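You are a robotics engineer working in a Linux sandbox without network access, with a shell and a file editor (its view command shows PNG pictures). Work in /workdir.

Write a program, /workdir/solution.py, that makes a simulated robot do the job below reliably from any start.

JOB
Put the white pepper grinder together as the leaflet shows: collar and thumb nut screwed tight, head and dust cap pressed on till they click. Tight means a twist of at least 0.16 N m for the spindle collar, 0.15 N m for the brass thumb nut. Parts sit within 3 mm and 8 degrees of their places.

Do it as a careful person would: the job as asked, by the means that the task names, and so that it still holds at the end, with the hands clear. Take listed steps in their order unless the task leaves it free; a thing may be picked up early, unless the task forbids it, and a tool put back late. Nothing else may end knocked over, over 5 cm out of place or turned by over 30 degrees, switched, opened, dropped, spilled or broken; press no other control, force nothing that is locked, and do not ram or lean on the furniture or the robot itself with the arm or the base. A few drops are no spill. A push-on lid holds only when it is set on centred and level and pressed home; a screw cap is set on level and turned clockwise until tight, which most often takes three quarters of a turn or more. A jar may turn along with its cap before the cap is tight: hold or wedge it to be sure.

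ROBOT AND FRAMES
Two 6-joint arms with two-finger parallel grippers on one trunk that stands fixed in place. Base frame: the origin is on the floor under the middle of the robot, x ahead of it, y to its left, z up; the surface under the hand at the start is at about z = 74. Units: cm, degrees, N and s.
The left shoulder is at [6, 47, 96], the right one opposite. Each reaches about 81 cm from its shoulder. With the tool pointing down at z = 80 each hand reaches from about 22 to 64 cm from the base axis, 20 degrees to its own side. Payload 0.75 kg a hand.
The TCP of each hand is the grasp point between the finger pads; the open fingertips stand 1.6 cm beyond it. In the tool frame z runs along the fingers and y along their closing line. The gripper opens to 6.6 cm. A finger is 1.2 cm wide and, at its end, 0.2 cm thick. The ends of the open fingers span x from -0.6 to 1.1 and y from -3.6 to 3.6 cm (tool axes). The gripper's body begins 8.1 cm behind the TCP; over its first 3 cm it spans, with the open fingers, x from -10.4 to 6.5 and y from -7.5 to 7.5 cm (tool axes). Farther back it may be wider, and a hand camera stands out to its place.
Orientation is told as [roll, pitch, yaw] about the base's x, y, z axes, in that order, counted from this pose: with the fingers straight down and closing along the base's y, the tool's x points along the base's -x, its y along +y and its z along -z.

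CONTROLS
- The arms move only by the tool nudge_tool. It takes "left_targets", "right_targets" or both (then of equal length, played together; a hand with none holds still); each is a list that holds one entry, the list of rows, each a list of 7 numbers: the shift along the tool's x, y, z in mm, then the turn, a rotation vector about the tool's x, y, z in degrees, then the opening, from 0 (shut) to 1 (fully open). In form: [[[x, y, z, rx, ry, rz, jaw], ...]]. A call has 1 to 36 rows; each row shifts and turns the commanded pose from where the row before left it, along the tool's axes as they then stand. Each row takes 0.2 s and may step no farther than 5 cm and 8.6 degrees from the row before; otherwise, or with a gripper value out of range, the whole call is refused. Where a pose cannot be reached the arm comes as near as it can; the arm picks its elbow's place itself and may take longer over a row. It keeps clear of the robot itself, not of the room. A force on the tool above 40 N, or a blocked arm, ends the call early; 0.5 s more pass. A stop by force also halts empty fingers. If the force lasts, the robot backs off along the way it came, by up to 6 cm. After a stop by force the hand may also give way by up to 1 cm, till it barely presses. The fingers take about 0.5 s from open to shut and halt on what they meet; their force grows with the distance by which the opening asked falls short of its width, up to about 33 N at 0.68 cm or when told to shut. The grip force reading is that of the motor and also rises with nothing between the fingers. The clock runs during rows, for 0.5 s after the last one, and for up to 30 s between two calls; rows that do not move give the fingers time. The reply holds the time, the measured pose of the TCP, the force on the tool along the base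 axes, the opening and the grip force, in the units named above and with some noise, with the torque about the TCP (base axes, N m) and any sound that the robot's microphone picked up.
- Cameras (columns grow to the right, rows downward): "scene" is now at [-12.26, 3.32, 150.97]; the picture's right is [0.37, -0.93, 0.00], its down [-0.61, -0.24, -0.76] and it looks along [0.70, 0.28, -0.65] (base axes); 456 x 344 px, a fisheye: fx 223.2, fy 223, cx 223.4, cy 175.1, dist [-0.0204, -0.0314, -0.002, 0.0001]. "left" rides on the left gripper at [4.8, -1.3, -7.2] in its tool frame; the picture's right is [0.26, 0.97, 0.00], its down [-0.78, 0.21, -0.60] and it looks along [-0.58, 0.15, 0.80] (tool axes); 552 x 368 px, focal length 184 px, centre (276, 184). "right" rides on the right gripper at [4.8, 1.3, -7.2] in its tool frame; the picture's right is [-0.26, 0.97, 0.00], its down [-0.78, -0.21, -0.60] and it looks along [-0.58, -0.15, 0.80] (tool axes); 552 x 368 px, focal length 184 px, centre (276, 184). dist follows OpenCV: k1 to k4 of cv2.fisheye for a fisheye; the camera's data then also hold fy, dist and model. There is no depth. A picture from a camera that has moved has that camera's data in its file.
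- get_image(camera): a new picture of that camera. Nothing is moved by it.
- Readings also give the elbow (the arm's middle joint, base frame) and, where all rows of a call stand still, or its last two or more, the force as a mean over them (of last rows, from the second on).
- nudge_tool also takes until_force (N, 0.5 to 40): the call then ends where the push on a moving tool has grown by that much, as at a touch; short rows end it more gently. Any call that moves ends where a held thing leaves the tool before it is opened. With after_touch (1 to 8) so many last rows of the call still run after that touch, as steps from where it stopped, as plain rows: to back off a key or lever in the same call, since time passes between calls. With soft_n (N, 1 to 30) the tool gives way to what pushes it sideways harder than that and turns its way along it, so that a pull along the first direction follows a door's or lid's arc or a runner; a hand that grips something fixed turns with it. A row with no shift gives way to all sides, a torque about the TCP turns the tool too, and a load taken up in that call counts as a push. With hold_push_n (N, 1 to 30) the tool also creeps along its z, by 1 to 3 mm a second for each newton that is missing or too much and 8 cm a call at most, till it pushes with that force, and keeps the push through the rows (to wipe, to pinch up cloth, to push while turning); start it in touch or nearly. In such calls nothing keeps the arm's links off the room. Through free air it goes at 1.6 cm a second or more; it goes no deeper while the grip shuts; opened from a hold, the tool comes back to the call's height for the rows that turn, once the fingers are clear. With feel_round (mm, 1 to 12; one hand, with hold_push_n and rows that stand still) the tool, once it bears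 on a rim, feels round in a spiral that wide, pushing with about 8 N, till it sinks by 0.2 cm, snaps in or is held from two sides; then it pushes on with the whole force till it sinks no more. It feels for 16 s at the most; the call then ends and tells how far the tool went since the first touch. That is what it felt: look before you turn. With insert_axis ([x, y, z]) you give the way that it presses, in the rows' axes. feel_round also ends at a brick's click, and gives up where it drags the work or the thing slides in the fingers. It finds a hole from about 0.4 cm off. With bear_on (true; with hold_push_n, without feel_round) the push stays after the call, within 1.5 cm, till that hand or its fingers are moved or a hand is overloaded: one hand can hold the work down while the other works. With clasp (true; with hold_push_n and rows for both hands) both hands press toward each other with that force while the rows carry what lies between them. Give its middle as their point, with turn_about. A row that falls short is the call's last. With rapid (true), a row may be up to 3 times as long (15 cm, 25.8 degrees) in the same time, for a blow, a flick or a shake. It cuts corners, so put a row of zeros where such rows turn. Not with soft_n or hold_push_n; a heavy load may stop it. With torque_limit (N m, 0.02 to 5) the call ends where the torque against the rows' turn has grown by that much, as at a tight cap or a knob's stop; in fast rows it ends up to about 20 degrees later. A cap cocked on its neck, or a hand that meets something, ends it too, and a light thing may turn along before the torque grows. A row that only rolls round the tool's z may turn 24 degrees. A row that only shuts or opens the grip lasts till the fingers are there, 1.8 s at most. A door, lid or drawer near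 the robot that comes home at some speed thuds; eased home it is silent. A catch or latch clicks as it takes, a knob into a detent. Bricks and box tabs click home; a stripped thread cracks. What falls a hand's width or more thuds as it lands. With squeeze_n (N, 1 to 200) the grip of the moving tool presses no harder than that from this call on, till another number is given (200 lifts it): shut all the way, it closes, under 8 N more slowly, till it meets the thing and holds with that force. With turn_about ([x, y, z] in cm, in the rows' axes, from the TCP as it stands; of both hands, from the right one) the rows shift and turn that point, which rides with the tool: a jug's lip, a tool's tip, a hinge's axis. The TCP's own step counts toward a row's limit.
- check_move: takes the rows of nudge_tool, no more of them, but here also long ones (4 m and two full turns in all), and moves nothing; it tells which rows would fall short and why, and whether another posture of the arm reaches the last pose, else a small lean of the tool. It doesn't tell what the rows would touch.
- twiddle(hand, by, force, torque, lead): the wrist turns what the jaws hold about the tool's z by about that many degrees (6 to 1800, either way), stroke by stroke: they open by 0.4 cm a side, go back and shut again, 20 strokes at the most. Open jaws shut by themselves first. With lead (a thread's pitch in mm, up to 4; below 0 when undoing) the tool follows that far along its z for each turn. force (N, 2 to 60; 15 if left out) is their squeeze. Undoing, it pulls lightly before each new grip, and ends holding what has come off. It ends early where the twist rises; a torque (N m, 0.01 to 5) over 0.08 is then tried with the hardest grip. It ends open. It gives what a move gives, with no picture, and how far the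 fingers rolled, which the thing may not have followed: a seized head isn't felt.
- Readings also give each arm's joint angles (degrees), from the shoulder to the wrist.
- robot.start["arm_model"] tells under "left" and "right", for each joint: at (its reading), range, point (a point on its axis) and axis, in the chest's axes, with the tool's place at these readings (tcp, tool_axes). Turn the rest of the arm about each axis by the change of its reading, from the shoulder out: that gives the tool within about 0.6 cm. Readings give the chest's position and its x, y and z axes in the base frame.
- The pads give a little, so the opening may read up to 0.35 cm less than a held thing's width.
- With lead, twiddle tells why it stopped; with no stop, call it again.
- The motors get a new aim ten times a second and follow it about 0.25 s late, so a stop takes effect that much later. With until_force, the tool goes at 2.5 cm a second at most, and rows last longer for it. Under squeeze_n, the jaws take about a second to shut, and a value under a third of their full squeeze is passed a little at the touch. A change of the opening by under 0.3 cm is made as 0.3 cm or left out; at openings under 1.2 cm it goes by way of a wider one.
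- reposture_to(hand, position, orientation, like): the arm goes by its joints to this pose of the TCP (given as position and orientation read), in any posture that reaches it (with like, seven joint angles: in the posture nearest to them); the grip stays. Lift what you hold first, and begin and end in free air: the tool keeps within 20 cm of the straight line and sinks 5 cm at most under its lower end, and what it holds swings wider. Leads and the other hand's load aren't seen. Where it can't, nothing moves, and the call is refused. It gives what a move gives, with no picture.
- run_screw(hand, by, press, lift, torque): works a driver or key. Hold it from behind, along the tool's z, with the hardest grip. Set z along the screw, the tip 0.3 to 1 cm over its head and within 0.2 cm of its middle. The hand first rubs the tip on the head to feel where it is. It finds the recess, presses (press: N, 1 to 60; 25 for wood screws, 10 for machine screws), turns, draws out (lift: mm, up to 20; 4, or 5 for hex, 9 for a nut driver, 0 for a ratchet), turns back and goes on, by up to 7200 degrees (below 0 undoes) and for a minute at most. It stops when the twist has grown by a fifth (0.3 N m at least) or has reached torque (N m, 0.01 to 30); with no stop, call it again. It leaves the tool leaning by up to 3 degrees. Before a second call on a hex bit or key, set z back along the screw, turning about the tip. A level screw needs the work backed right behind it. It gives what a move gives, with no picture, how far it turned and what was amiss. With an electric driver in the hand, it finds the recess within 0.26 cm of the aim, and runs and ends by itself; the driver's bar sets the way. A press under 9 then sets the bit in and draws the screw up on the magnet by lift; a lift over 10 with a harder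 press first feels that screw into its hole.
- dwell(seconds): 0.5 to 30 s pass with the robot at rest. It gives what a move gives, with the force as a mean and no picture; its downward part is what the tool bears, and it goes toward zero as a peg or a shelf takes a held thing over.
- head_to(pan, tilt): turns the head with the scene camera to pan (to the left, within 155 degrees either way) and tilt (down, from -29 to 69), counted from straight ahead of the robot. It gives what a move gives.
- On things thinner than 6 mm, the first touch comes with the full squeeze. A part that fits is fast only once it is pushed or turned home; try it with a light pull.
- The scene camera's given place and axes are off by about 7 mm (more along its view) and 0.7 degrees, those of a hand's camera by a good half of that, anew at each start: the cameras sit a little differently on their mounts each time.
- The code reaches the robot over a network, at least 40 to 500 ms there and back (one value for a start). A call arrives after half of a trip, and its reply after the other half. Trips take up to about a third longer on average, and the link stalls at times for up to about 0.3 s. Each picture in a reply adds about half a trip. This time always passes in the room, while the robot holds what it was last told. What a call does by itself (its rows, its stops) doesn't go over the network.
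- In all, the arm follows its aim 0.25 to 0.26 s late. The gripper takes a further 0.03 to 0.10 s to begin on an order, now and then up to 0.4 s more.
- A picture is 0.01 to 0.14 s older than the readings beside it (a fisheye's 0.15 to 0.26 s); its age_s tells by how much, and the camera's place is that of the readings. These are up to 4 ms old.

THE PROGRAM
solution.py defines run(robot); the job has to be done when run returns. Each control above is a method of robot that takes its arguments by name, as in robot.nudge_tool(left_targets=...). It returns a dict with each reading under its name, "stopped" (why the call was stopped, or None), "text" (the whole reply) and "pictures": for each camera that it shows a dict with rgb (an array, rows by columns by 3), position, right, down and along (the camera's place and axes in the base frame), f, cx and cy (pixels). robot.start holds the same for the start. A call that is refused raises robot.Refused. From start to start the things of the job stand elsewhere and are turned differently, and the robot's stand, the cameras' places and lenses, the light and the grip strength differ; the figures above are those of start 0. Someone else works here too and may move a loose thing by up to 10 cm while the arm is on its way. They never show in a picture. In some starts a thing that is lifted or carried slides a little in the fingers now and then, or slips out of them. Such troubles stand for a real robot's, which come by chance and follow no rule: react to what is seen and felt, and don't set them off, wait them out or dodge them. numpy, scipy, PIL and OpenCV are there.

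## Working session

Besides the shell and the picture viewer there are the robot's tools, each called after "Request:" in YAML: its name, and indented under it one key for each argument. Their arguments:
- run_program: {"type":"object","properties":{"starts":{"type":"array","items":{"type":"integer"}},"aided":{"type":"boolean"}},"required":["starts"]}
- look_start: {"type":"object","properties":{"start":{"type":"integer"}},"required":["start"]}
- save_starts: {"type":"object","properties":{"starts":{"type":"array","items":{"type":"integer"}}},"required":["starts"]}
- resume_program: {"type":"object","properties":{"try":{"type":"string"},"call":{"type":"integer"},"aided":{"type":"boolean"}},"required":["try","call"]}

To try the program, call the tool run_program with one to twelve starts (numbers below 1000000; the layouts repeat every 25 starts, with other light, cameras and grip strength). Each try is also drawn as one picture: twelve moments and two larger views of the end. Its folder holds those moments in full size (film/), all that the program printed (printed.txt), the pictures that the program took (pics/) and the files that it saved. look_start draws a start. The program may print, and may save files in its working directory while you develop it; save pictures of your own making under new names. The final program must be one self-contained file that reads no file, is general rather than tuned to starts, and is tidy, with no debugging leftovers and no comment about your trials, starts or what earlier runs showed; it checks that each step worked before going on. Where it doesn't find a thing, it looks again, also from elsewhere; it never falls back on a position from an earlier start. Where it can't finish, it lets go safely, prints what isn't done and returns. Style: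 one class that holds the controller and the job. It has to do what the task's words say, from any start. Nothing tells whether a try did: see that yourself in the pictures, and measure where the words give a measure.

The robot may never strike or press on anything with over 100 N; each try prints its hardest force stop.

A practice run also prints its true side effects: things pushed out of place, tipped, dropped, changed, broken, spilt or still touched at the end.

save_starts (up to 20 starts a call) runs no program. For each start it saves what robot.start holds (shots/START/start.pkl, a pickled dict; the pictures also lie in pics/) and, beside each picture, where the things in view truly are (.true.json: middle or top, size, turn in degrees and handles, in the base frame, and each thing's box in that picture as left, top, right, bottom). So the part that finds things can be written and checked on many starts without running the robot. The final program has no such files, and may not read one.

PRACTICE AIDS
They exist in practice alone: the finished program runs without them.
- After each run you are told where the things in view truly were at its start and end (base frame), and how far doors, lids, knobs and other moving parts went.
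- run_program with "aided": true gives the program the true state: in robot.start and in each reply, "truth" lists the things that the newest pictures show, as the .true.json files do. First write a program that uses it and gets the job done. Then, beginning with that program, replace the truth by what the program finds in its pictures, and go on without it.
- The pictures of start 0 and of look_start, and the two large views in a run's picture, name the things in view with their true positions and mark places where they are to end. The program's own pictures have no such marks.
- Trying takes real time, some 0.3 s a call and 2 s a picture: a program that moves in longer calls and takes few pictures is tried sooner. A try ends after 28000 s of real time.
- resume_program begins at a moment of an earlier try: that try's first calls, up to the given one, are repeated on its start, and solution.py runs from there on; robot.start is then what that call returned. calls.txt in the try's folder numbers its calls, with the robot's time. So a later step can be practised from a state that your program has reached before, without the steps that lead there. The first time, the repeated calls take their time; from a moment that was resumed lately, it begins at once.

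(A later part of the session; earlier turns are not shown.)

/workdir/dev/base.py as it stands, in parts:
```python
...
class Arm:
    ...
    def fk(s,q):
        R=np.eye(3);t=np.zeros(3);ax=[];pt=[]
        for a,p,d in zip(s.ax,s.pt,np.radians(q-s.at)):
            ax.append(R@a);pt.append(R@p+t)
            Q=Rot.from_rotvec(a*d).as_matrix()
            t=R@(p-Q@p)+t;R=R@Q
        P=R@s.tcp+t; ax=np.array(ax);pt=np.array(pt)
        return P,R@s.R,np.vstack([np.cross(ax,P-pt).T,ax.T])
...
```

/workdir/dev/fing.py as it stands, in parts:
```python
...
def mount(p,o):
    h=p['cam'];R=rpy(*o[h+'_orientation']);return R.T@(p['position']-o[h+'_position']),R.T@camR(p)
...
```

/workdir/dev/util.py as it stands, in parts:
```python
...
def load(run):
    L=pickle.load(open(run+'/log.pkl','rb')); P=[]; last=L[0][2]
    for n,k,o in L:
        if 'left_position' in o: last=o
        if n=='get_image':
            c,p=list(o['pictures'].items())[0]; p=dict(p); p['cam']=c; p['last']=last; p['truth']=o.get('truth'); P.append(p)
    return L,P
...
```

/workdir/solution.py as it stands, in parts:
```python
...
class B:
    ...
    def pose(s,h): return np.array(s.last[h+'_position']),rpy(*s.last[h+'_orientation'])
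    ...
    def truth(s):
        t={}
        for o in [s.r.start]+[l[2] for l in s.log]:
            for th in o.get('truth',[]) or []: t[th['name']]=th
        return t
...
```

View /tmp/m.png

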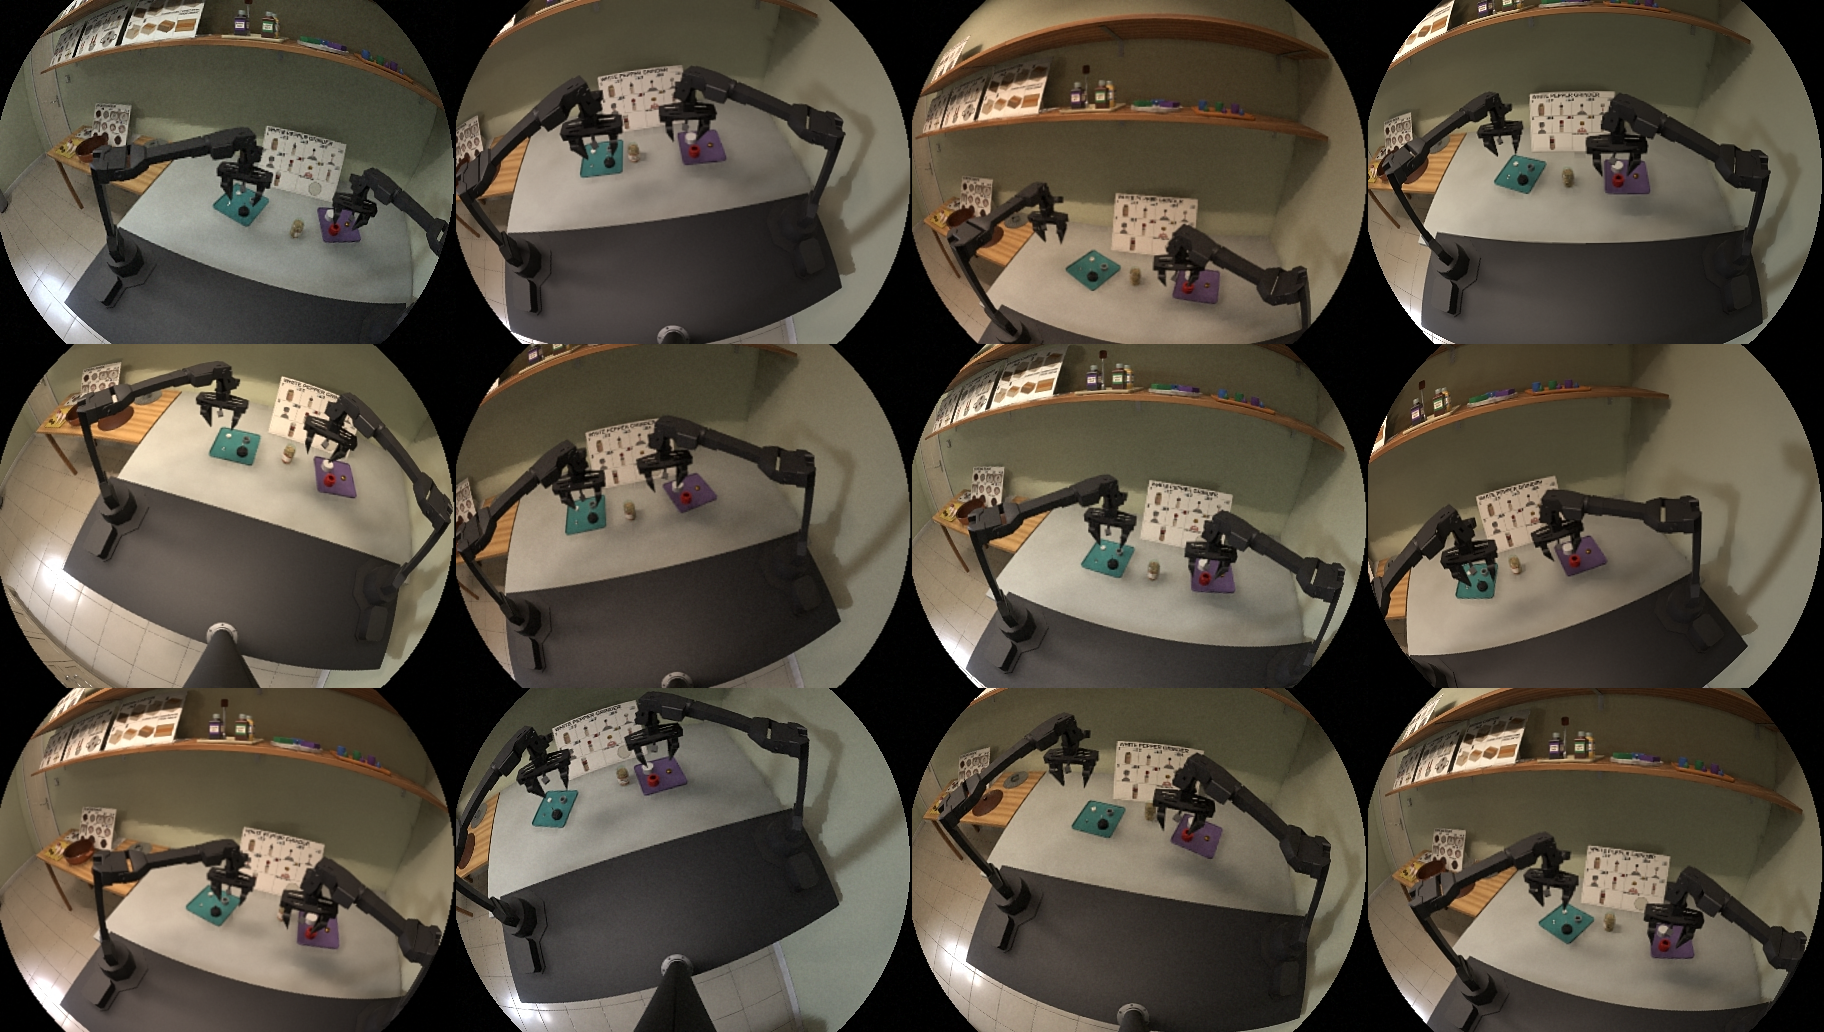

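```bash
mkdir -p /workdir/dev/old && cd /workdir && cat > dev/p1.py <<'E'
"""Assembles the pepper grinder: jar, collar, spring, cone, ring, head, nut, cap.

Units are cm, degrees, N and N m. Frames are 4 x 4 matrices. The arms' readings
are a few degrees off, so one Kalman filter holds the calibration of both arms and
cameras together with the places of all parts; it is fed with the edges that the
hand cameras see.
"""
import cv2
import numpy as np
from scipy.spatial import ConvexHull
from scipy.spatial.transform import Rotation

HANDS = ("left", "right")
SIDE = {"left": 1, "right": -1}
JOINTS = [0, 1, 3, 4, 5, 6]
RAD = np.pi / 180
TOOL_DOWN = np.diag([-1.0, 1.0, -1.0])
FULL_OPENING = 6.6
TABLE = 74.0
TRAY_FLOOR = 74.4

# Standard deviations of each arm's calibration terms before anything is seen.
CALIBRATION = {
    "base": [0.6, 0.6, 0.6, 0.4, 0.4, 0.4],
    "joint": [0.5, 0.5, 0.5, 2.5, 2.5, 2.5],
    "sag": [0.4, 0.4, 0.6],
    "local": [0.08, 0.08, 0.08, 0.2, 0.2, 0.2],
    "mount": [0.5, 0.5, 0.5, 0.45, 0.45, 0.45],
    "focal": [0.7],
}
CAMERA_PLACE = np.array([4.83, -1.28, -7.25])
CAMERA_AXES = np.array([[0.2565, 0.9666, 0], [-0.7757, 0.206, -0.5966], [-0.5767, 0.1528, 0.8025]])

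# A joint rests at its aim + middle -/+ half, by the way it came.
PLAY_MIDDLE = [0, 0.7, 0, 0, 0.1, 0]
PLAY_HALF = [0.12, 1.22, 0.47, 0.15, 0.25, 0.12]

#@SHAPES

class Trouble(Exception):
    """A step has not worked."""


def turn(vector):
    """Rotation matrix of a rotation vector in degrees."""
    return cv2.Rodrigues(np.asarray(vector, float) * RAD)[0]


def turn_vector(matrix):
    return Rotation.from_matrix(matrix).as_rotvec(degrees=True)


def frame(position=(0, 0, 0), axes=np.eye(3)):
    matrix = np.eye(4)
    matrix[:3, :3], matrix[:3, 3] = axes, position
    return matrix


def small_motion(six):
    return frame(six[:3], turn(six[3:]))


def inverse(matrix):
    return frame(-matrix[:3, :3].T @ matrix[:3, 3], matrix[:3, :3].T)


def carry(matrix, points):
    return np.asarray(points) @ matrix[:3, :3].T + matrix[:3, 3]


def shifted(matrix, shift):
    return frame(shift) @ matrix


def twists(matrix):
    """World twists of unit shifts along, and turns about, the axes of a frame."""
    axes = matrix[:3, :3]
    moments = np.cross(matrix[:3, 3], axes.T).T
    return np.block([[axes, moments * RAD], [np.zeros((3, 3)), axes * RAD]])


def leaning(position, yaw, lean):
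    """Tool frame whose fingers lean from straight down toward the heading yaw."""
    return frame(position, turn([0, 0, yaw]) @ turn([0, -lean, 0]) @ TOOL_DOWN)


def unit(vectors):
    return vectors / (np.linalg.norm(vectors, axis=-1, keepdims=True) + 1e-9)


class GrinderAssembly:
    def __init__(self, robot):
        self.robot = robot
        self.reading = start = robot.start
        self.slots, spread = {}, []
        for key, values in ([((h, k), v) for h in HANDS for k, v in CALIBRATION.items()]
                            + [(name, [0] * 6) for name in SHAPES]):
            self.slots[key] = slice(len(spread), len(spread) + len(values))
            spread += values
        self.state = np.zeros(len(spread))
        self.cov = np.diag(np.square(spread))
        self.model = {h: self.read_model(h) for h in HANDS}
        self.joints = {h: self.read_joints(h, self.read_pose(h)) for h in HANDS}
        self.aim = {h: self.read_pose(h) for h in HANDS}
        self.opening = {h: start[h + "_grip_width"] for h in HANDS}
        self.play = {h: np.array([PLAY_MIDDLE, PLAY_HALF]) for h in HANDS}
        self.mount, self.camera_bias = {}, {}
        for hand in HANDS:
            mirror = np.array([1, SIDE[hand], 1])
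            axes = CAMERA_AXES * mirror * np.array([[SIDE[hand]], [1], [1]])
            self.mount[hand] = frame(CAMERA_PLACE * mirror, Rotation.from_matrix(axes.T).as_matrix())
            self.camera_bias[hand] = (start["pictures"][hand]["position"]
                                      - (self.read_pose(hand) @ self.mount[hand])[:3, 3])
        self.seen_at = dict(self.joints)
        self.parent, self.anchor = {}, {}
        self.done = []

    # ------------------------------------------------------------ kinematics

    def read_model(self, hand):
        model = self.reading["arm_model"][hand]
        chest = frame(self.reading["chest position"], np.transpose(self.reading["chest axes"]))
        axes = Rotation.from_matrix(np.transpose(model["tool_axes"])).as_matrix()
        return {"at": np.array(model["at"])[JOINTS],
                "range": np.array(model["range"])[JOINTS],
                "point": carry(chest, model["point"])[JOINTS],
                "axis": unit(np.array(model["axis"])[JOINTS] @ chest[:3, :3].T),
                "tool": chest @ frame(model["tcp"], axes)}

    def read_pose(self, hand):
        axes = Rotation.from_euler("xyz", self.reading[hand + "_orientation"], degrees=True)
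        return frame(self.reading[hand + "_position"], axes.as_matrix() @ TOOL_DOWN)

    def read_joints(self, hand, pose):
        """The joint readings, refined with the more finely read pose."""
        return self.joints_for(hand, pose, np.array(self.reading[hand + "_joint angles"])[JOINTS])

    def chain(self, hand, joints, base=np.eye(4)):
        """Tool frame of the nominal arm and the world twists of its joints."""
        model, link = self.model[hand], base
        axes, points = [], []
        for axis, point, angle in zip(model["axis"], model["point"], joints - model["at"]):
            axes.append(link[:3, :3] @ axis)
            points.append(carry(link, point))
            rotation = turn(axis * angle)
            link = link @ frame(point - rotation @ point, rotation)
        return link @ model["tool"], np.hstack([np.cross(points, axes), axes]).T * RAD

    def joints_for(self, hand, pose, joints):
        """Joint angles near the given ones at which the arm reads this pose."""
        for _ in range(4):
            tool, jacobian = self.chain(hand, joints)
            jacobian[:3] += np.cross(jacobian[3:].T, tool[:3, 3]).T
            jacobian[3:] *= 20
            miss = np.r_[pose[:3, 3] - tool[:3, 3], 20 * RAD * turn_vector(pose[:3, :3] @ tool[:3, :3].T)]
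            joints = joints + np.linalg.solve(jacobian.T @ jacobian + 2e-3 * np.eye(6), jacobian.T @ miss)
        return joints

    def term(self, *key):
        return self.state[self.slots[key]]

    def calibrated(self, hand, joints):
        """True tool frame, its twists per joint and its twists per term of the state."""
        shoulder = frame(self.model[hand]["point"][1])
        base = shoulder @ small_motion(self.term(hand, "base")) @ inverse(shoulder)
        pitches = np.array([joints[1], joints[1] + joints[2] - 90, joints[1] + joints[2] + joints[4] - 90])
        loads = np.array([np.sin(pitches[0] * RAD), np.cos(pitches[1] * RAD), np.cos(pitches[2] * RAD)])
        bent = joints + self.term(hand, "joint")
        bent[[1, 2, 4]] += loads * self.term(hand, "sag")
        tool, per_joint = self.chain(hand, bent, base)
        tool = tool @ small_motion(self.term(hand, "local"))
        per_term = np.zeros((6, len(self.state)))
        per_term[:, self.slots[hand, "base"]] = twists(shoulder)
        per_term[:, self.slots[hand, "joint"]] = per_joint
        per_term[:, self.slots[hand, "sag"]] = per_joint[:, [1, 2, 4]] * loads
        per_term[:, self.slots[hand, "local"]] = twists(tool)
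        return tool, per_joint, per_term

    def tool(self, hand):
        return self.calibrated(hand, self.joints[hand])[0]

    def solve(self, hand, pose, joints, offset=np.eye(4)):
        """Joint angles that bring tool @ offset to the pose, or None.

        Near a straight wrist the heading gives way, so that the forearm does not spin.
        """
        low, high = self.model[hand]["range"].T + [[4], [-4]]
        weights = np.array([1, 1, 1, 20, 20, 2])
        for _ in range(40):
            tool, jacobian, _ = self.calibrated(hand, joints)
            place = tool @ offset
            jacobian[:3] += np.cross(jacobian[3:].T, place[:3, 3]).T
            miss = np.r_[pose[:3, 3] - place[:3, 3], RAD * turn_vector(pose[:3, :3] @ place[:3, :3].T)]
            calm = RAD * np.exp(-(joints[4] / 18) ** 2)
            rows = np.vstack([jacobian * weights[:, None], calm * np.eye(6)[3]])
            miss = np.r_[miss * weights, -calm * joints[3]]
            step = np.linalg.solve(rows.T @ rows + 2e-5 * np.eye(6), rows.T @ miss)
            largest = np.abs(step).max()
            joints = np.clip(joints + step * 15 / max(15, largest), low, high)
            if largest < 0.01:
                break
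        return joints if np.abs(miss[:5]).max() < 0.05 else None

    def heading(self, hand, point):
        """Direction from the shoulder to a point."""
        x, y = np.asarray(point)[:2] - self.model[hand]["point"][1][:2]
        return np.arctan2(y, x) / RAD

    # ---------------------------------------------------------------- motion

    def call(self, control, **arguments):
        self.reading = getattr(self.robot, control)(**arguments)
        for hand in HANDS:
            self.joints[hand] = self.read_joints(hand, self.read_pose(hand))
        return self.reading

    def send(self, hand, aims, settle=2, **options):
        """Leads the commanded pose through the aims; tells why it was stopped, if it was."""
        rows, jaw = [], float(np.clip(self.opening[hand] / FULL_OPENING, 0, 1))
        for aim in aims:
            step = inverse(self.aim[hand]) @ aim
            vector = turn_vector(step[:3, :3])
            count = int(max(np.linalg.norm(step[:3, 3]) / 4.5, np.linalg.norm(vector) / 8)) + 1
            for i in range(count):
                shift = turn(-vector * i / count) @ step[:3, 3] * 10
                rows.append((np.r_[shift, vector] / count).tolist() + [jaw])
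            self.aim[hand] = aim
        rows += [[0, 0, 0, 0, 0, 0, jaw]] * settle
        for first in range(0, len(rows), 36):
            reply = self.call("nudge_tool", **{hand + "_targets": [rows[first:first + 36]]}, **options)
            if reply["stopped"]:
                self.aim[hand] = self.read_pose(hand)
                return reply["stopped"]
        return None

    def path(self, hand, pose, step, offset):
        """Joint angles along the straight way from here to the pose."""
        joints = self.joints[hand]
        here = self.tool(hand) @ offset
        shift, vector = pose[:3, 3] - here[:3, 3], turn_vector(pose[:3, :3] @ here[:3, :3].T)
        count = int(max(np.linalg.norm(shift) / step, np.linalg.norm(vector) / 6)) + 1
        path = []
        for share in np.arange(1, count + 1) / count:
            between = frame(here[:3, 3] + share * shift, turn(share * vector) @ here[:3, :3])
            joints = self.solve(hand, between, joints, offset)
            if joints is None:
                raise Trouble(f"the {hand} hand cannot reach {np.round(pose[:3, 3])}")
            path.append(joints)
        return path

    def follow(self, hand, path, learn=True, **options):
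        """Follows a joint path, aiming each joint ahead by its play."""
        middle, half = self.play[hand]
        held = self.joints[hand]
        aimed = self.joints_for(hand, self.aim[hand], held)
        aims, travel = [], np.zeros(6)
        for joints in path:
            moves = np.abs(joints - held) > 0.03
            way = np.sign(joints - held)
            travel = np.where(moves, np.where(way * travel > 0, travel, 0) + joints - held, travel)
            aimed = np.where(moves, joints - middle + way * half, aimed)
            held = np.where(moves, joints, held)
            aims.append(self.chain(hand, aimed)[0])
        stopped = self.send(hand, aims, **options)
        if learn and not stopped:
            miss = np.clip(self.joints[hand] - held, -0.8, 0.8) * (travel != 0)
            middle += 0.5 * miss
            half -= 0.12 * miss * np.sign(travel)
            np.clip(half, 0.03, 1.8, out=half)
        return stopped

    def move(self, hand, pose, step=2.0, within=None, offset=np.eye(4)):
        """Moves tool @ offset straight to the pose through free air, correcting until within reach."""
        for _ in range(4):
            stopped = self.follow(hand, self.path(hand, pose, step, offset))
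            miss = np.linalg.norm((self.tool(hand) @ offset - pose)[:3, 3])
            if stopped:
                step = min(step, 0.7)
            elif within is None or miss < within:
                return
        if miss > 1:
            raise Trouble(f"the {hand} hand does not get to {np.round(pose[:3, 3])}")

    def set_opening(self, hand, width, **options):
        self.opening[hand] = width
        self.send(hand, [], settle=3, **options)
        return self.reading[hand + "_grip_width"]
E
cat > dev/hook.py <<'E'

import pickle, time
np.set_printoptions(precision=2, suppress=True, linewidth=200)
class Logged:
    def __init__(s, robot):
        s.r = robot; s.start = robot.start; s.Refused = robot.Refused; s.log = [('start', {}, robot.start)]; s.truth = {}; s.note(robot.start)
    def note(s, o):
        for t in o.get('truth') or []: s.truth[t['name']] = t
    def __getattr__(s, n):
        def f(**k):
            o = getattr(s.r, n)(**k); s.log.append((n, k, o)); s.note(o); return o
        return f
    def save(s):
        pickle.dump(s.log, open('log.pkl', 'wb'))
E
cat > dev/x1.py <<'E'
def run(robot):
    r = Logged(robot); g = GrinderAssembly(r); errs=[]
    try:
        for h in HANDS:
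            s = SIDE[h]
            for p, yaw, lean in (([47,24,94],0,20),([48,12,92],-45,10),([55,36,90],-20,25),([44,18,87],10,35),([47,26,88],0,0)):
                P = leaning([p[0],p[1]*s,p[2]], yaw*s, lean); g.move(h,P); e=[(g.tool(h)-P)[:3,3]]
                g.move(h,P); e.append((g.tool(h)-P)[:3,3]); errs.append(np.linalg.norm(e,axis=1))
                r.get_image(camera=h)
            g.move(h, leaning([40,32*s,95],0,0))
        print(np.array(errs).T); print(g.play)
    finally: r.save()
E
(sed 's/#@SHAPES/SHAPES={}/' dev/p1.py; cat dev/hook.py dev/x1.py) > solution.py; python -c "import solution"
```

```text
(no output)
```

Request:
run_program:
  starts: [25,27,29,35]
  aided: true

```text
start 25: the program ran to its end; ended at 56 s after 32 calls; force stops 0; side effects: none; picture: runs/009_start25/film.png
truly, at the start (base frame, cm): white pepper jar middle [47.6, -5.7, 78.8], turned 24.0 degrees; coil spring middle [54.1, 26.9, 74.9], turned 74.0 degrees; ring burr middle [59.4, 16.5, 75.5], turned 74.0 degrees; spindle collar middle [51.8, 18.7, 77.7], turned 74.0 degrees; grinder head middle [54.3, -23.6, 76.2], turned 105.0 degrees; brass thumb nut middle [60.3, -30.8, 75.1], turned 105.0 degrees; dust cap middle [62.5, -21.4, 75.9], turned 105.0 degrees
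truly, at the end (base frame, cm): white pepper jar middle [47.6, -5.7, 78.8], turned 24.0 degrees; coil spring middle [54.1, 26.9, 74.9], turned 74.0 degrees; cone burr middle [61.8, 24.7, 75.2], turned 74.0 degrees; ring burr middle [59.4, 16.5, 75.5], turned 74.0 degrees; spindle collar middle [51.8, 18.7, 77.7], turned 74.0 degrees; grinder head middle [54.3, -23.6, 76.2], turned 105.0 degrees; brass thumb nut middle [60.3, -30.8, 75.1], turned 105.0 degrees; dust cap middle [62.5, -21.4, 75.9], turned 105.0 degrees; purple tray middle [59.2, -26.4, 74.7], turned -75.0 degrees; teal tray middle [56.7, 21.4, 74.7], turned -106.0 degrees
[[0.57 0.41 0.55 0.58 0.27 0.16 0.29 0.25 0.44 0.16]
 [0.23 0.49 0.32 0.18 0.26 0.11 0.13 0.15 0.23 0.12]]
{'left': array([[ 0.24,  0.79,  0.34, -1.22, -0.14,  0.9 ],
       [ 0.24,  1.08,  0.49,  0.14,  0.21,  0.16]]), 'right': array([[-0.21,  0.36,  0.09,  0.54,  0.01, -0.34],
       [ 0.12,  1.19,  0.39,  0.17,  0.18,  0.1 ]])}

start 27: the program ran to its end; ended at 51 s after 32 calls; force stops 0; side effects: none; picture: runs/009_start27/film.png
truly, at the start (base frame, cm): white pepper jar middle [53.7, 13.4, 78.8], turned 86.0 degrees; cone burr middle [63.2, 36.7, 75.2], turned 62.0 degrees; ring burr middle [59.3, 29.2, 75.5], turned 62.0 degrees; spindle collar middle [52.2, 32.9, 77.7], turned 62.0 degrees; grinder head middle [51.8, -10.0, 76.2], turned 81.0 degrees; brass thumb nut middle [54.4, -19.1, 75.1], turned 81.0 degrees; dust cap middle [60.2, -11.4, 75.9], turned 81.0 degrees; purple tray middle [55.1, -14.6, 74.7], turned -99.0 degrees
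truly, at the end (base frame, cm): white pepper jar middle [53.7, 13.4, 78.8], turned 86.0 degrees; cone burr middle [63.2, 36.7, 75.2], turned 62.0 degrees; ring burr middle [59.3, 29.2, 75.5], turned 62.0 degrees; spindle collar middle [52.2, 32.9, 77.7], turned 62.0 degrees; grinder head middle [51.8, -10.0, 76.2], turned 81.0 degrees; dust cap middle [60.2, -11.4, 75.9], turned 81.0 degrees; teal tray middle [57.6, 34.6, 74.7], turned -118.0 degrees; purple tray middle [55.1, -14.6, 74.7], turned -99.0 degrees
[[0.15 0.16 0.3  0.54 0.28 0.33 0.1  0.4  0.53 0.33]
 [0.21 0.27 0.26 0.22 0.17 0.12 0.1  0.31 0.05 0.16]]
{'left': array([[-0.1 ,  0.52,  0.1 ,  0.32, -0.07, -0.5 ],
       [ 0.1 ,  1.04,  0.38,  0.19,  0.15,  0.21]]), 'right': array([[-0.23,  0.33,  0.27,  0.69, -0.11, -0.36],
       [ 0.06,  1.2 ,  0.42,  0.07,  0.39,  0.03]])}

start 29: the program ran to its end; ended at 60 s after 32 calls; force stops 0; side effects: none; picture: runs/009_start29/film.png
truly, at the start (base frame, cm): white pepper jar middle [54.6, -4.7, 78.8], turned 180.0 degrees; coil spring middle [51.2, 23.7, 74.9], turned 92.0 degrees; spindle collar middle [51.5, 15.2, 77.7], turned 92.0 degrees; grinder head middle [50.0, -25.4, 76.2], turned 101.0 degrees; brass thumb nut middle [55.5, -33.0, 75.1], turned 101.0 degrees; dust cap middle [58.4, -23.8, 75.9], turned 101.0 degrees; clay pot lid middle [61.5, 95.5, 76.7], turned 90.0 degrees
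truly, at the end (base frame, cm): white pepper jar middle [54.6, -4.7, 78.8], turned 180.0 degrees; coil spring middle [51.2, 23.7, 74.9], turned 92.0 degrees; cone burr middle [59.2, 23.9, 75.2], turned 92.0 degrees; spindle collar middle [51.5, 15.2, 77.7], turned 92.0 degrees; grinder head middle [50.0, -25.4, 76.2], turned 101.0 degrees; brass thumb nut middle [55.5, -33.0, 75.1], turned 101.0 degrees; dust cap middle [58.4, -23.8, 75.9], turned 101.0 degrees; purple tray middle [54.7, -28.6, 74.7], turned -79.0 degrees; teal tray middle [55.4, 19.3, 74.7], turned -88.0 degrees; leaflet middle [79.1, -14.2, 87.3], turned -91.0 degrees
[[0.71 0.43 0.59 0.48 0.31 0.15 0.25 0.2  0.42 0.25]
 [0.13 0.32 0.2  0.11 0.14 0.11 0.06 0.33 0.37 0.12]]
{'left': array([[ 0.13,  0.78,  0.51, -1.  , -0.21,  0.51],
       [ 0.15,  1.12,  0.55,  0.11,  0.29,  0.15]]), 'right': array([[ 0.  ,  0.52, -0.04,  0.39,  0.08,  0.07],
       [ 0.14,  1.14,  0.42,  0.06,  0.26,  0.14]])}

start 35: the program ran to its end; ended at 54 s after 32 calls; force stops 0; side effects: none; picture: runs/009_start35/film.png
truly, at the start (base frame, cm): white pepper jar middle [61.0, 8.2, 78.8], turned 67.0 degrees; coil spring middle [52.7, 36.4, 74.9], turned 82.0 degrees; cone burr middle [60.6, 35.3, 75.2], turned 82.0 degrees; ring burr middle [59.4, 26.9, 75.5], turned 82.0 degrees; spindle collar middle [51.5, 28.0, 77.7], turned 82.0 degrees; grinder head middle [52.3, -9.6, 76.2], turned 73.0 degrees; brass thumb nut middle [53.7, -18.9, 75.1], turned 73.0 degrees; dust cap middle [60.5, -12.1, 75.9], turned 73.0 degrees; teal tray middle [56.0, 31.4, 74.7], turned -98.0 degrees; purple tray middle [55.0, -14.6, 74.7], turned -107.0 degrees
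truly, at the end (base frame, cm): white pepper jar middle [61.0, 8.2, 78.8], turned 67.0 degrees; coil spring middle [52.7, 36.4, 74.9], turned 82.0 degrees; cone burr middle [60.6, 35.3, 75.2], turned 82.0 degrees; ring burr middle [59.4, 26.9, 75.5], turned 82.0 degrees; spindle collar middle [51.5, 28.0, 77.7], turned 82.0 degrees; grinder head middle [52.3, -9.6, 76.2], turned 73.0 degrees; dust cap middle [60.5, -12.1, 75.9], turned 73.0 degrees; teal tray middle [56.0, 31.4, 74.7], turned -98.0 degrees; purple tray middle [55.0, -14.6, 74.7], turned -107.0 degrees
[[0.13 0.36 0.52 0.31 0.38 0.22 0.12 0.23 0.61 0.29]
 [0.21 0.3  0.32 0.05 0.19 0.11 0.42 0.28 0.09 0.14]]
{'left': array([[-0.14,  0.21, -0.01,  0.07,  0.33, -0.15],
       [ 0.11,  1.15,  0.43,  0.08,  0.25,  0.03]]), 'right': array([[-0.2 ,  0.06,  0.28,  0.78, -0.16, -0.63],
       [ 0.06,  1.11,  0.35,  0.15,  0.18,  0.14]])}
```

```bash
cd /workdir && cat > /tmp/a.py <<'E'
import sys,pickle; sys.path.insert(0,'/workdir')
from solution import *
class Fake: pass
for s in (25,29):
  L=pickle.load(open(f'runs/009_start{s}/log.pkl','rb')); f=Fake(); f.start=L[0][2]; g=GrinderAssembly(f)
  print(L[1][2]['text'][:1500] if s==25 else '')
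  for n,k,o in L[1:]:
    if n!='nudge_tool': continue
    h=[h for h in HANDS if h+'_targets' in k][0]
    if h!='left': continue
    for r in k[h+'_targets'][0]: g.aim[h]=g.aim[h]@frame(np.array(r[:3])/10,turn(r[3:6]))
    g.reading=o; q=g.read_joints(h,g.read_pose(h)); qa=g.joints_for(h,g.aim[h],q)
    print(len(k[h+'_targets'][0]),'q',q,'moved',q-g.joints[h],'dq',q-qa,o[h+'_force']); g.joints[h]=q
E
python /tmp/a.py
```

```text
time: 6.4
left_position: [46.99, 24.15, 93.45]
left_orientation: [1.1, -20.1, -0.4]
left_force: [-10.9, 8.1, -2.3]
left_mean force: [-10.78, 8.38, -1.36]
left_torque: [-0.15, -0.03, 0.03]
left_grip_width: 6.61
left_grip_force: 0.0
left_joint angles: [34.2, 14.8, 0.0, 97.2, -15.1, 52.6, 41.6]
left_elbow: [17.1, 39.4, 123.5]
right_position: [31.65, -15.97, 109.54]
right_orientation: [-0.6, 0.3, 0.1]
right_force: [0.6, 0.1, 0.8]
right_mean force: [0.52, 0.24, 0.42]
right_torque: [0.01, 0.11, 0.03]
right_grip_width: 6.61
right_grip_force: 0.1
right_joint angles: [50.5, 9.6, 0.0, 70.9, -0.1, 100.2, 50.4]
right_elbow: [12.9, -38.61, 124.6]
left joints allow a turn about the tool's z of: [210.0, -130.0]
chest position: [0.02, -0.0, 96.01]
chest axes: [[1.0, 0.0, 0.0], [0.0, 1.0, 0.0], [0.0, 0.0, 1.0]]
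head pan, tilt: [-23.0, 44.4]
28 q [ 34.2   14.84  97.25 -15.08  52.61  41.52] moved [ 77.31  12.47   7.55 -14.98 -37.48  84.56] dq [ 0.13 -0.01  0.88 -1.1   0.07  0.68] [-10.9, 8.1, -2.3]
3 q [ 34.22  14.35  97.03 -15.06  53.25  41.49] moved [ 0.03 -0.49 -0.22  0.02  0.64 -0.03] dq [ 0.49  2.13  0.91 -1.69  0.11  1.19] [-1.4, 1.4, -8.5]
10 q [39.36 34.59 66.8   0.46 68.75 -6.17] moved [  5.14  20.24 -30.23  15.53  15.5  -47.65] dq [ 0.04  0.22  0.63 -1.51 -0.19  0.61] [-15.8, 12.9, -3.0]
3 q [39.46 34.6  67.04  0.98 69.36 -6.16] moved [0.1  0.01 0.24 0.51 0.61 0.  ] dq [ 0.07  2.71 -0.29 -1.34  0.31  0.25] [16.8, -13.8, 1.4]
15 q [ 11.22  18.58  99.27   6.08  36.9  -12.74] moved [-28.23 -16.03  32.23   5.1  -32.46  -6.58] dq [ 0.39  1.97 -0.33 -1.41  0.31  0.85] [15.4, -3.1, -1.6]
3 q [ 11.18  18.75  99.4    6.15  36.8  -12.95] moved [-0.05  0.18  0.13  0.07 -0.1  -0.21] dq [ 0.37 -0.4  -0.2  -1.4  -0.11  0.79] [2.5, -1.1, 6.2]
13 q [ 48.81  22.79 104.89 -46.05  43.22  90.93] moved [ 37.63   4.04   5.49 -52.2    6.42 103.89] dq [-0.34  0.08  0.98 -1.07 -0.09  0.52] [-8.3, 10.7, 0.7]
3 q [ 49.25  22.51 104.76 -45.89  43.46  90.98] moved [ 0.45 -0.28 -0.12  0.16  0.24  0.05] dq [-0.16  2.2   1.02 -1.44  0.11  0.89] [2.9, -2.1, -5.7]
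9 q [27.11 26.04 87.95  0.26 65.15 26.75] moved [-22.14   3.53 -16.81  46.15  21.69 -64.22] dq [ 0.21 -0.38  1.18 -1.2  -0.72  0.55] [-14.3, 7.1, -0.6]
3 q [27.11 26.58 87.15 -0.27 66.22 27.28] moved [-0.    0.54 -0.81 -0.53  1.08  0.52] dq [ 0.21 -0.05  0.5  -1.21 -0.11  0.63] [-12.6, 5.8, -0.3]
8 q [ 24.24   5.39 104.5    0.08  69.8   24.26] moved [ -2.87 -21.19  17.35   0.35   3.57  -3.01] dq [ 0.65  1.71 -0.04 -1.34 -0.44  1.26] [11.5, -5.7, -0.6]

27 q [ 33.8   14.96  97.01 -14.81  53.08  41.04] moved [ 75.85  10.99  -3.88 -14.6  -24.23  83.08] dq [-0.23  0.03  0.77 -0.86  0.01  0.27] [-11.7, 8.6, -1.2]
3 q [ 34.08  14.52  96.77 -14.69  52.96  41.1 ] moved [ 0.27 -0.44 -0.24  0.12 -0.13  0.06] dq [-0.03  2.23  0.72 -1.35  0.45  0.71] [0.7, 0.3, -6.0]
10 q [39.56 34.54 67.16  0.68 68.66 -5.77] moved [  5.48  20.03 -29.61  15.37  15.7  -46.87] dq [ 0.03  0.14  1.01 -1.3  -0.36  0.69] [-15.2, 13.4, -2.9]
3 q [39.53 34.56 66.9   1.01 68.94 -5.92] moved [-0.03  0.02 -0.26  0.32  0.28 -0.15] dq [ 0.27  2.6   0.94 -1.2  -0.29  0.62] [8.0, -7.1, -3.3]
15 q [ 11.4   19.05  98.57   5.48  37.15 -12.38] moved [-28.13 -15.51  31.67   4.47 -31.79  -6.46] dq [ 0.47  2.28 -0.76 -1.9   0.36  1.27] [14.3, -3.1, -1.9]
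3 q [ 10.96  19.12  99.25   6.24  36.79 -12.98] moved [-0.43  0.08  0.68  0.76 -0.36 -0.6 ] dq [ 0.17 -0.05 -0.43 -1.58  0.04  1.07] [-3.4, -0.4, 2.2]
13 q [ 49.06  22.82 104.52 -45.91  44.13  90.77] moved [ 38.1    3.69   5.27 -52.15   7.34 103.75] dq [-0.11  0.3   0.74 -1.11  0.5   0.6 ] [-7.3, 10.5, 1.0]
3 q [ 49.07  22.68 104.37 -45.57  43.32  90.8 ] moved [ 0.01 -0.14 -0.15  0.35 -0.81  0.02] dq [-0.18  2.59  0.59 -1.33  0.5   0.62] [2.9, -2.0, -6.3]
9 q [27.02 26.09 87.74  0.57 65.41 26.52] moved [-22.05   3.41 -16.63  46.13  22.08 -64.27] dq [ 0.07 -0.15  0.9  -0.9  -0.41  0.55] [-12.2, 6.1, 0.7]
3 q [27.17 26.38 87.55 -0.27 65.81 27.02] moved [ 0.15  0.28 -0.19 -0.83  0.4   0.5 ] dq [-0.09 -0.1   0.81 -1.07 -0.37  0.4 ] [-12.6, 5.9, 0.5]
8 q [ 24.03   5.19 104.73   0.19  69.73  23.6 ] moved [ -3.14 -21.19  17.18   0.46   3.92  -3.42] dq [ 0.38  1.63  0.2  -1.06 -0.62  0.62] [10.6, -4.8, -2.0]
```

```bash
cd /workdir && cat > /tmp/k.py <<'E'
exec(open('/workdir/dev/util.py').read())
for run,s in (('runs/008_start0',0),):
    st=pickle.load(open(f'shots/{s}/start.pkl','rb')); A=Arm(st,'left')
    rec=pickle.load(open(run+'/tri.pkl','rb'))[0]
    for qc,q,F,T in rec:
        P,R,J=A.fk(q); print(round(qc[0]-rec[0][0][0],1),q-qc,'  q',q-rec[0][0],F,T)
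E
python /tmp/k.py; python -c "
import pickle
L=pickle.load(open('/workdir/runs/009_start25/log.pkl','rb'))
p=L[3][2]['pictures']['left']; print({k:v for k,v in p.items() if k!='rgb'}); print(L[2][2].keys())"
```

```text
0.0 [ 0.17 -0.74  0.23  0.1   0.21  0.4 ]   q [ 0.17 -0.74  0.23  0.1   0.21  0.4 ] [-5.0, 5.7, 1.9] [0.16, 0.23, 0.04]
0.3 [-0.02 -0.7   0.52 -0.19 -0.12  0.21]   q [ 0.28 -0.4   0.22  0.11  0.18  0.51] [-9.4, 11.6, -2.3] [-0.17, -0.3, -0.05]
0.6 [-0.11 -0.42  0.13  0.04  0.19  0.05]   q [ 0.49  0.18 -0.47  0.64  0.79  0.65] [-11.8, 13.8, -2.4] [-0.2, -0.3, -0.03]
0.9 [-0.09 -0.69  0.3  -0.26 -0.03 -0.13]   q [ 0.81  0.21 -0.6   0.64  0.87  0.77] [-8.4, 9.8, -0.5] [-0.01, -0.09, -0.04]
1.2 [-0.17 -0.51  0.2  -0.02  0.09 -0.17]   q [ 1.03  0.69 -1.    1.18  1.29  1.03] [-10.9, 13.3, -1.6] [-0.24, -0.29, -0.04]
1.5 [-0.06 -0.64  0.36 -0.3  -0.05  0.03]   q [ 1.44  0.86 -1.14  1.2   1.45  1.53] [-11.2, 12.5, -1.4] [-0.23, -0.25, -0.02]
1.8 [ 0.02 -0.67  0.45 -0.26 -0.04  0.13]   q [ 1.82  1.13 -1.35  1.54  1.76  1.93] [-7.3, 8.3, 0.1] [0.1, 0.04, -0.02]
2.1 [ 0.07 -0.6   0.38 -0.33  0.05  0.02]   q [ 2.17  1.5  -1.72  1.77  2.15  2.12] [-11.0, 13.5, -1.7] [-0.21, -0.29, -0.01]
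2.4 [-0.11 -0.58  0.39  0.13 -0.13  0.01]   q [ 2.29  1.82 -2.01  2.53  2.27  2.41] [-11.2, 14.2, -2.0] [-0.18, -0.27, -0.01]
2.7 [-0.1  -0.59  0.33 -0.15 -0.07 -0.07]   q [ 2.6   2.11 -2.37  2.55  2.63  2.63] [-10.6, 13.4, -1.3] [-0.22, -0.24, -0.01]
3.0 [ 0.03 -0.65  0.43 -0.42 -0.23  0.06]   q [ 3.03  2.35 -2.57  2.58  2.77  3.06] [-10.4, 13.9, -1.3] [-0.19, -0.28, -0.03]
2.7 [ 0.23 -0.33 -0.07 -0.11  0.36  0.37]   q [ 2.93  2.37 -2.77  2.59  3.06  3.07] [-10.3, 12.6, -2.1] [-0.21, -0.27, 0.03]
2.4 [ 0.17 -0.01 -0.37  0.14  0.15  0.31]   q [ 2.57  2.39 -2.77  2.54  2.55  2.71] [6.1, -7.1, 3.4] [0.26, 0.21, 0.02]
2.1 [ 0.12  0.35 -0.67  0.34  0.5   0.38]   q [ 2.22  2.45 -2.77  2.44  2.6   2.48] [1.4, -1.7, 0.7] [-0.08, 0.05, 0.09]
1.8 [ 0.22  0.62 -0.44  0.19  0.25  0.1 ]   q [ 2.02  2.42 -2.24  1.99  2.05  1.9 ] [8.0, -9.4, 2.1] [0.21, 0.28, 0.05]
1.5 [ 0.18  0.87 -0.54  0.06  0.42  0.18]   q [ 1.68  2.37 -2.04  1.56  1.92  1.68] [4.9, -5.7, -0.6] [-0.03, 0.03, 0.02]
1.2 [ 0.1   1.15 -0.66  0.03  0.48  0.19]   q [ 1.3   2.35 -1.86  1.23  1.68  1.39] [9.5, -11.8, 0.7] [0.23, 0.27, 0.05]
0.9 [ 0.11  1.41 -0.76  0.11  0.73  0.27]   q [ 1.01  2.31 -1.66  1.01  1.63  1.17] [10.5, -12.3, 0.5] [0.22, 0.26, 0.04]
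0.6 [ 0.09  1.66 -0.68  0.39  0.5   0.24]   q [ 0.69  2.26 -1.28  0.99  1.1   0.84] [10.5, -11.7, -0.8] [0.19, 0.23, 0.05]
0.3 [ 0.07  1.99 -0.88  0.24  0.58 -0.04]   q [ 0.37  2.29 -1.18  0.54  0.88  0.26] [12.8, -15.4, -0.1] [0.22, 0.27, 0.06]
0.0 [ 0.08  1.64 -0.34  0.22  0.1   0.07]   q [ 0.08  1.64 -0.34  0.22  0.1   0.07] [12.6, -14.6, -1.1] [0.21, 0.29, 0.06]
-0.3 [ 0.01  1.74 -0.51  0.08  0.37  0.04]   q [-0.29  1.44 -0.21 -0.22  0.07 -0.26] [13.0, -14.1, -0.3] [0.21, 0.26, -0.02]
-0.6 [ 0.03  1.86 -0.63  0.27  0.56  0.2 ]   q [-0.57  1.26 -0.03 -0.33 -0.04 -0.4 ] [10.6, -11.1, -1.5] [0.05, 0.13, 0.06]
-0.9 [ 0.1   1.72 -0.43  0.35  0.2  -0.05]   q [-0.8   0.82  0.47 -0.55 -0.7  -0.95] [12.4, -13.0, -1.0] [0.23, 0.28, 0.07]
-1.2 [ 0.14  1.7  -0.41  0.23  0.29  0.13]   q [-1.06  0.5   0.79 -0.97 -0.91 -1.07] [12.4, -13.8, -0.9] [0.22, 0.29, 0.04]
-1.5 [ 0.17  1.92 -0.72  0.21  0.57  0.37]   q [-1.33  0.42  0.78 -1.29 -0.93 -1.13] [10.9, -11.5, -1.6] [0.22, 0.26, 0.07]
-1.8 [ 0.09  1.67 -0.33  0.31  0.11 -0.02]   q [-1.71 -0.13  1.47 -1.49 -1.69 -1.82] [9.9, -13.1, -2.0] [0.16, 0.24, 0.05]
-2.1 [ 0.06  1.71 -0.45  0.3   0.37  0.07]   q [-2.04 -0.39  1.65 -1.8  -1.73 -2.03] [12.4, -13.9, -0.4] [0.2, 0.29, 0.05]
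-2.4 [ 0.02  1.76 -0.57  0.29  0.52  0.24]   q [-2.38 -0.64  1.83 -2.11 -1.88 -2.16] [12.0, -14.5, -0.5] [0.22, 0.3, 0.08]
-2.7 [ 0.21  1.86 -0.71  0.17  0.72  0.08]   q [-2.49 -0.84  1.99 -2.53 -1.98 -2.62] [10.6, -11.5, -1.2] [0.11, 0.19, 0.1]
-3.0 [ 0.09  1.65 -0.46  0.41  0.26  0.12]   q [-2.91 -1.35  2.54 -2.59 -2.74 -2.88] [13.2, -14.6, -0.6] [0.24, 0.27, 0.04]
-2.7 [-0.11  1.29 -0.08  0.1   0.05 -0.08]   q [-2.81 -1.41  2.62 -2.6  -2.65 -2.78] [2.5, -1.4, -4.2] [-0.27, -0.19, -0.05]
-2.4 [-0.17  1.02  0.04  0.    0.12 -0.23]   q [-2.57 -1.38  2.44 -2.4  -2.28 -2.63] [-3.0, 5.2, -5.4] [-0.2, -0.3, -0.09]
-2.1 [-0.1   0.69  0.28 -0.08 -0.18 -0.34]   q [-2.2  -1.41  2.38 -2.18 -2.28 -2.44] [-2.6, 2.2, -3.2] [-0.07, -0.19, -0.05]
-1.8 [-0.31  0.28  0.28  0.14  0.17 -0.35]   q [-2.11 -1.52  2.08 -1.66 -1.63 -2.15] [-8.5, 7.6, -4.2] [-0.17, -0.3, -0.02]
-1.5 [-0.09  0.03  0.37 -0.17 -0.05 -0.13]   q [-1.59 -1.47  1.87 -1.67 -1.55 -1.63] [-6.6, 7.9, -2.1] [-0.04, -0.09, -0.05]
-1.2 [-0.21 -0.23  0.59 -0.04 -0.29 -0.3 ]   q [-1.41 -1.43  1.79 -1.24 -1.49 -1.5 ] [-7.7, 9.2, -3.4] [-0.19, -0.22, -0.04]
-0.9 [-0.14 -0.55  0.49 -0.04 -0.16  0.05]   q [-1.04 -1.45  1.39 -0.94 -1.06 -0.85] [-9.7, 11.7, -1.8] [-0.21, -0.28, -0.08]
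-0.6 [-0.08 -0.47  0.12 -0.03  0.15 -0.  ]   q [-0.68 -1.07  0.72 -0.63 -0.45 -0.6 ] [-2.3, 3.6, 0.6] [0.16, 0.08, -0.06]
-0.3 [-0.07 -0.56  0.25 -0.12  0.11 -0.07]   q [-0.37 -0.86  0.55 -0.42 -0.19 -0.37] [-10.9, 12.8, -1.9] [-0.08, -0.23, -0.03]
0.0 [-0.03 -0.49  0.15 -0.32  0.24 -0.16]   q [-0.03 -0.49  0.15 -0.32  0.24 -0.16] [-12.0, 12.4, -2.5] [-0.21, -0.27, -0.07]
0.3 [-0.26 -0.67  0.43  0.12 -0.16 -0.13]   q [ 0.04 -0.37  0.13  0.42  0.14  0.17] [-9.0, 9.9, -1.6] [-0.12, -0.22, -0.02]
0.6 [-0.17 -0.59  0.4  -0.07 -0.12 -0.17]   q [ 0.43  0.01 -0.2   0.53  0.48  0.43] [-10.6, 12.4, -1.4] [-0.24, -0.26, -0.06]
0.9 [ 0.01 -0.53  0.3  -0.25  0.02 -0.03]   q [ 0.91  0.37 -0.6   0.65  0.92  0.87] [-10.3, 10.8, -1.7] [-0.1, -0.24, 0.01]
1.2 [-0.07 -0.43  0.1  -0.33  0.12 -0.17]   q [ 1.13  0.77 -1.1   0.87  1.32  1.03] [-11.5, 13.1, -2.2] [-0.2, -0.28, -0.08]
1.5 [-0.17 -0.54  0.33  0.01 -0.03 -0.17]   q [ 1.33  0.96 -1.17  1.51  1.47  1.33] [-11.1, 13.5, -1.9] [-0.27, -0.22, 0.04]
1.8 [-0.09 -0.48  0.25 -0.27  0.08 -0.18]   q [ 1.71  1.32 -1.55  1.53  1.88  1.62] [-11.4, 13.5, -1.1] [-0.25, -0.28, -0.06]
2.1 [-0.12 -0.59  0.4   0.19 -0.21 -0.04]   q [ 1.98  1.51 -1.7   2.29  1.89  2.06] [-10.8, 11.8, -1.8] [-0.1, -0.26, -0.08]
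2.4 [-0.1  -0.53  0.32 -0.09 -0.08 -0.11]   q [ 2.3   1.87 -2.08  2.31  2.32  2.29] [-10.2, 14.4, -1.3] [-0.22, -0.28, -0.07]
2.7 [ 0.06 -0.59  0.38 -0.35 -0.1   0.05]   q [ 2.76  2.11 -2.32  2.35  2.6   2.75] [-9.5, 13.9, -2.1] [-0.24, -0.3, -0.01]
3.0 [-0.14 -0.49  0.2  -0.08  0.12  0.11]   q [ 2.86  2.51 -2.8   2.92  3.12  3.11] [-9.2, 12.2, 0.0] [0.04, -0.04, 0.01]
{'position': array([39.93, 22.74, 99.02]), 'right': array([-0.2419,  0.9677, -0.0715]), 'down': array([0.5208, 0.1917, 0.8319]), 'along': array([ 0.8187,  0.1639, -0.5503]), 'f': 184.3, 'cx': 276.0, 'cy': 184.0, 'age_s': 0.044}
dict_keys(['stopped', 'text', 'time', 'left_position', 'left_orientation', 'left_force', 'left_mean force', 'left_torque', 'left_grip_width', 'left_grip_force', 'left_joint angles', 'left_elbow', 'right_position', 'right_orientation', 'right_force', 'right_mean force', 'right_torque', 'right_grip_width', 'right_grip_force', 'right_joint angles', 'right_elbow', "left joints allow a turn about the tool's z of", 'chest position', 'chest axes', 'head pan, tilt', 'truth', 'pictures'])
```

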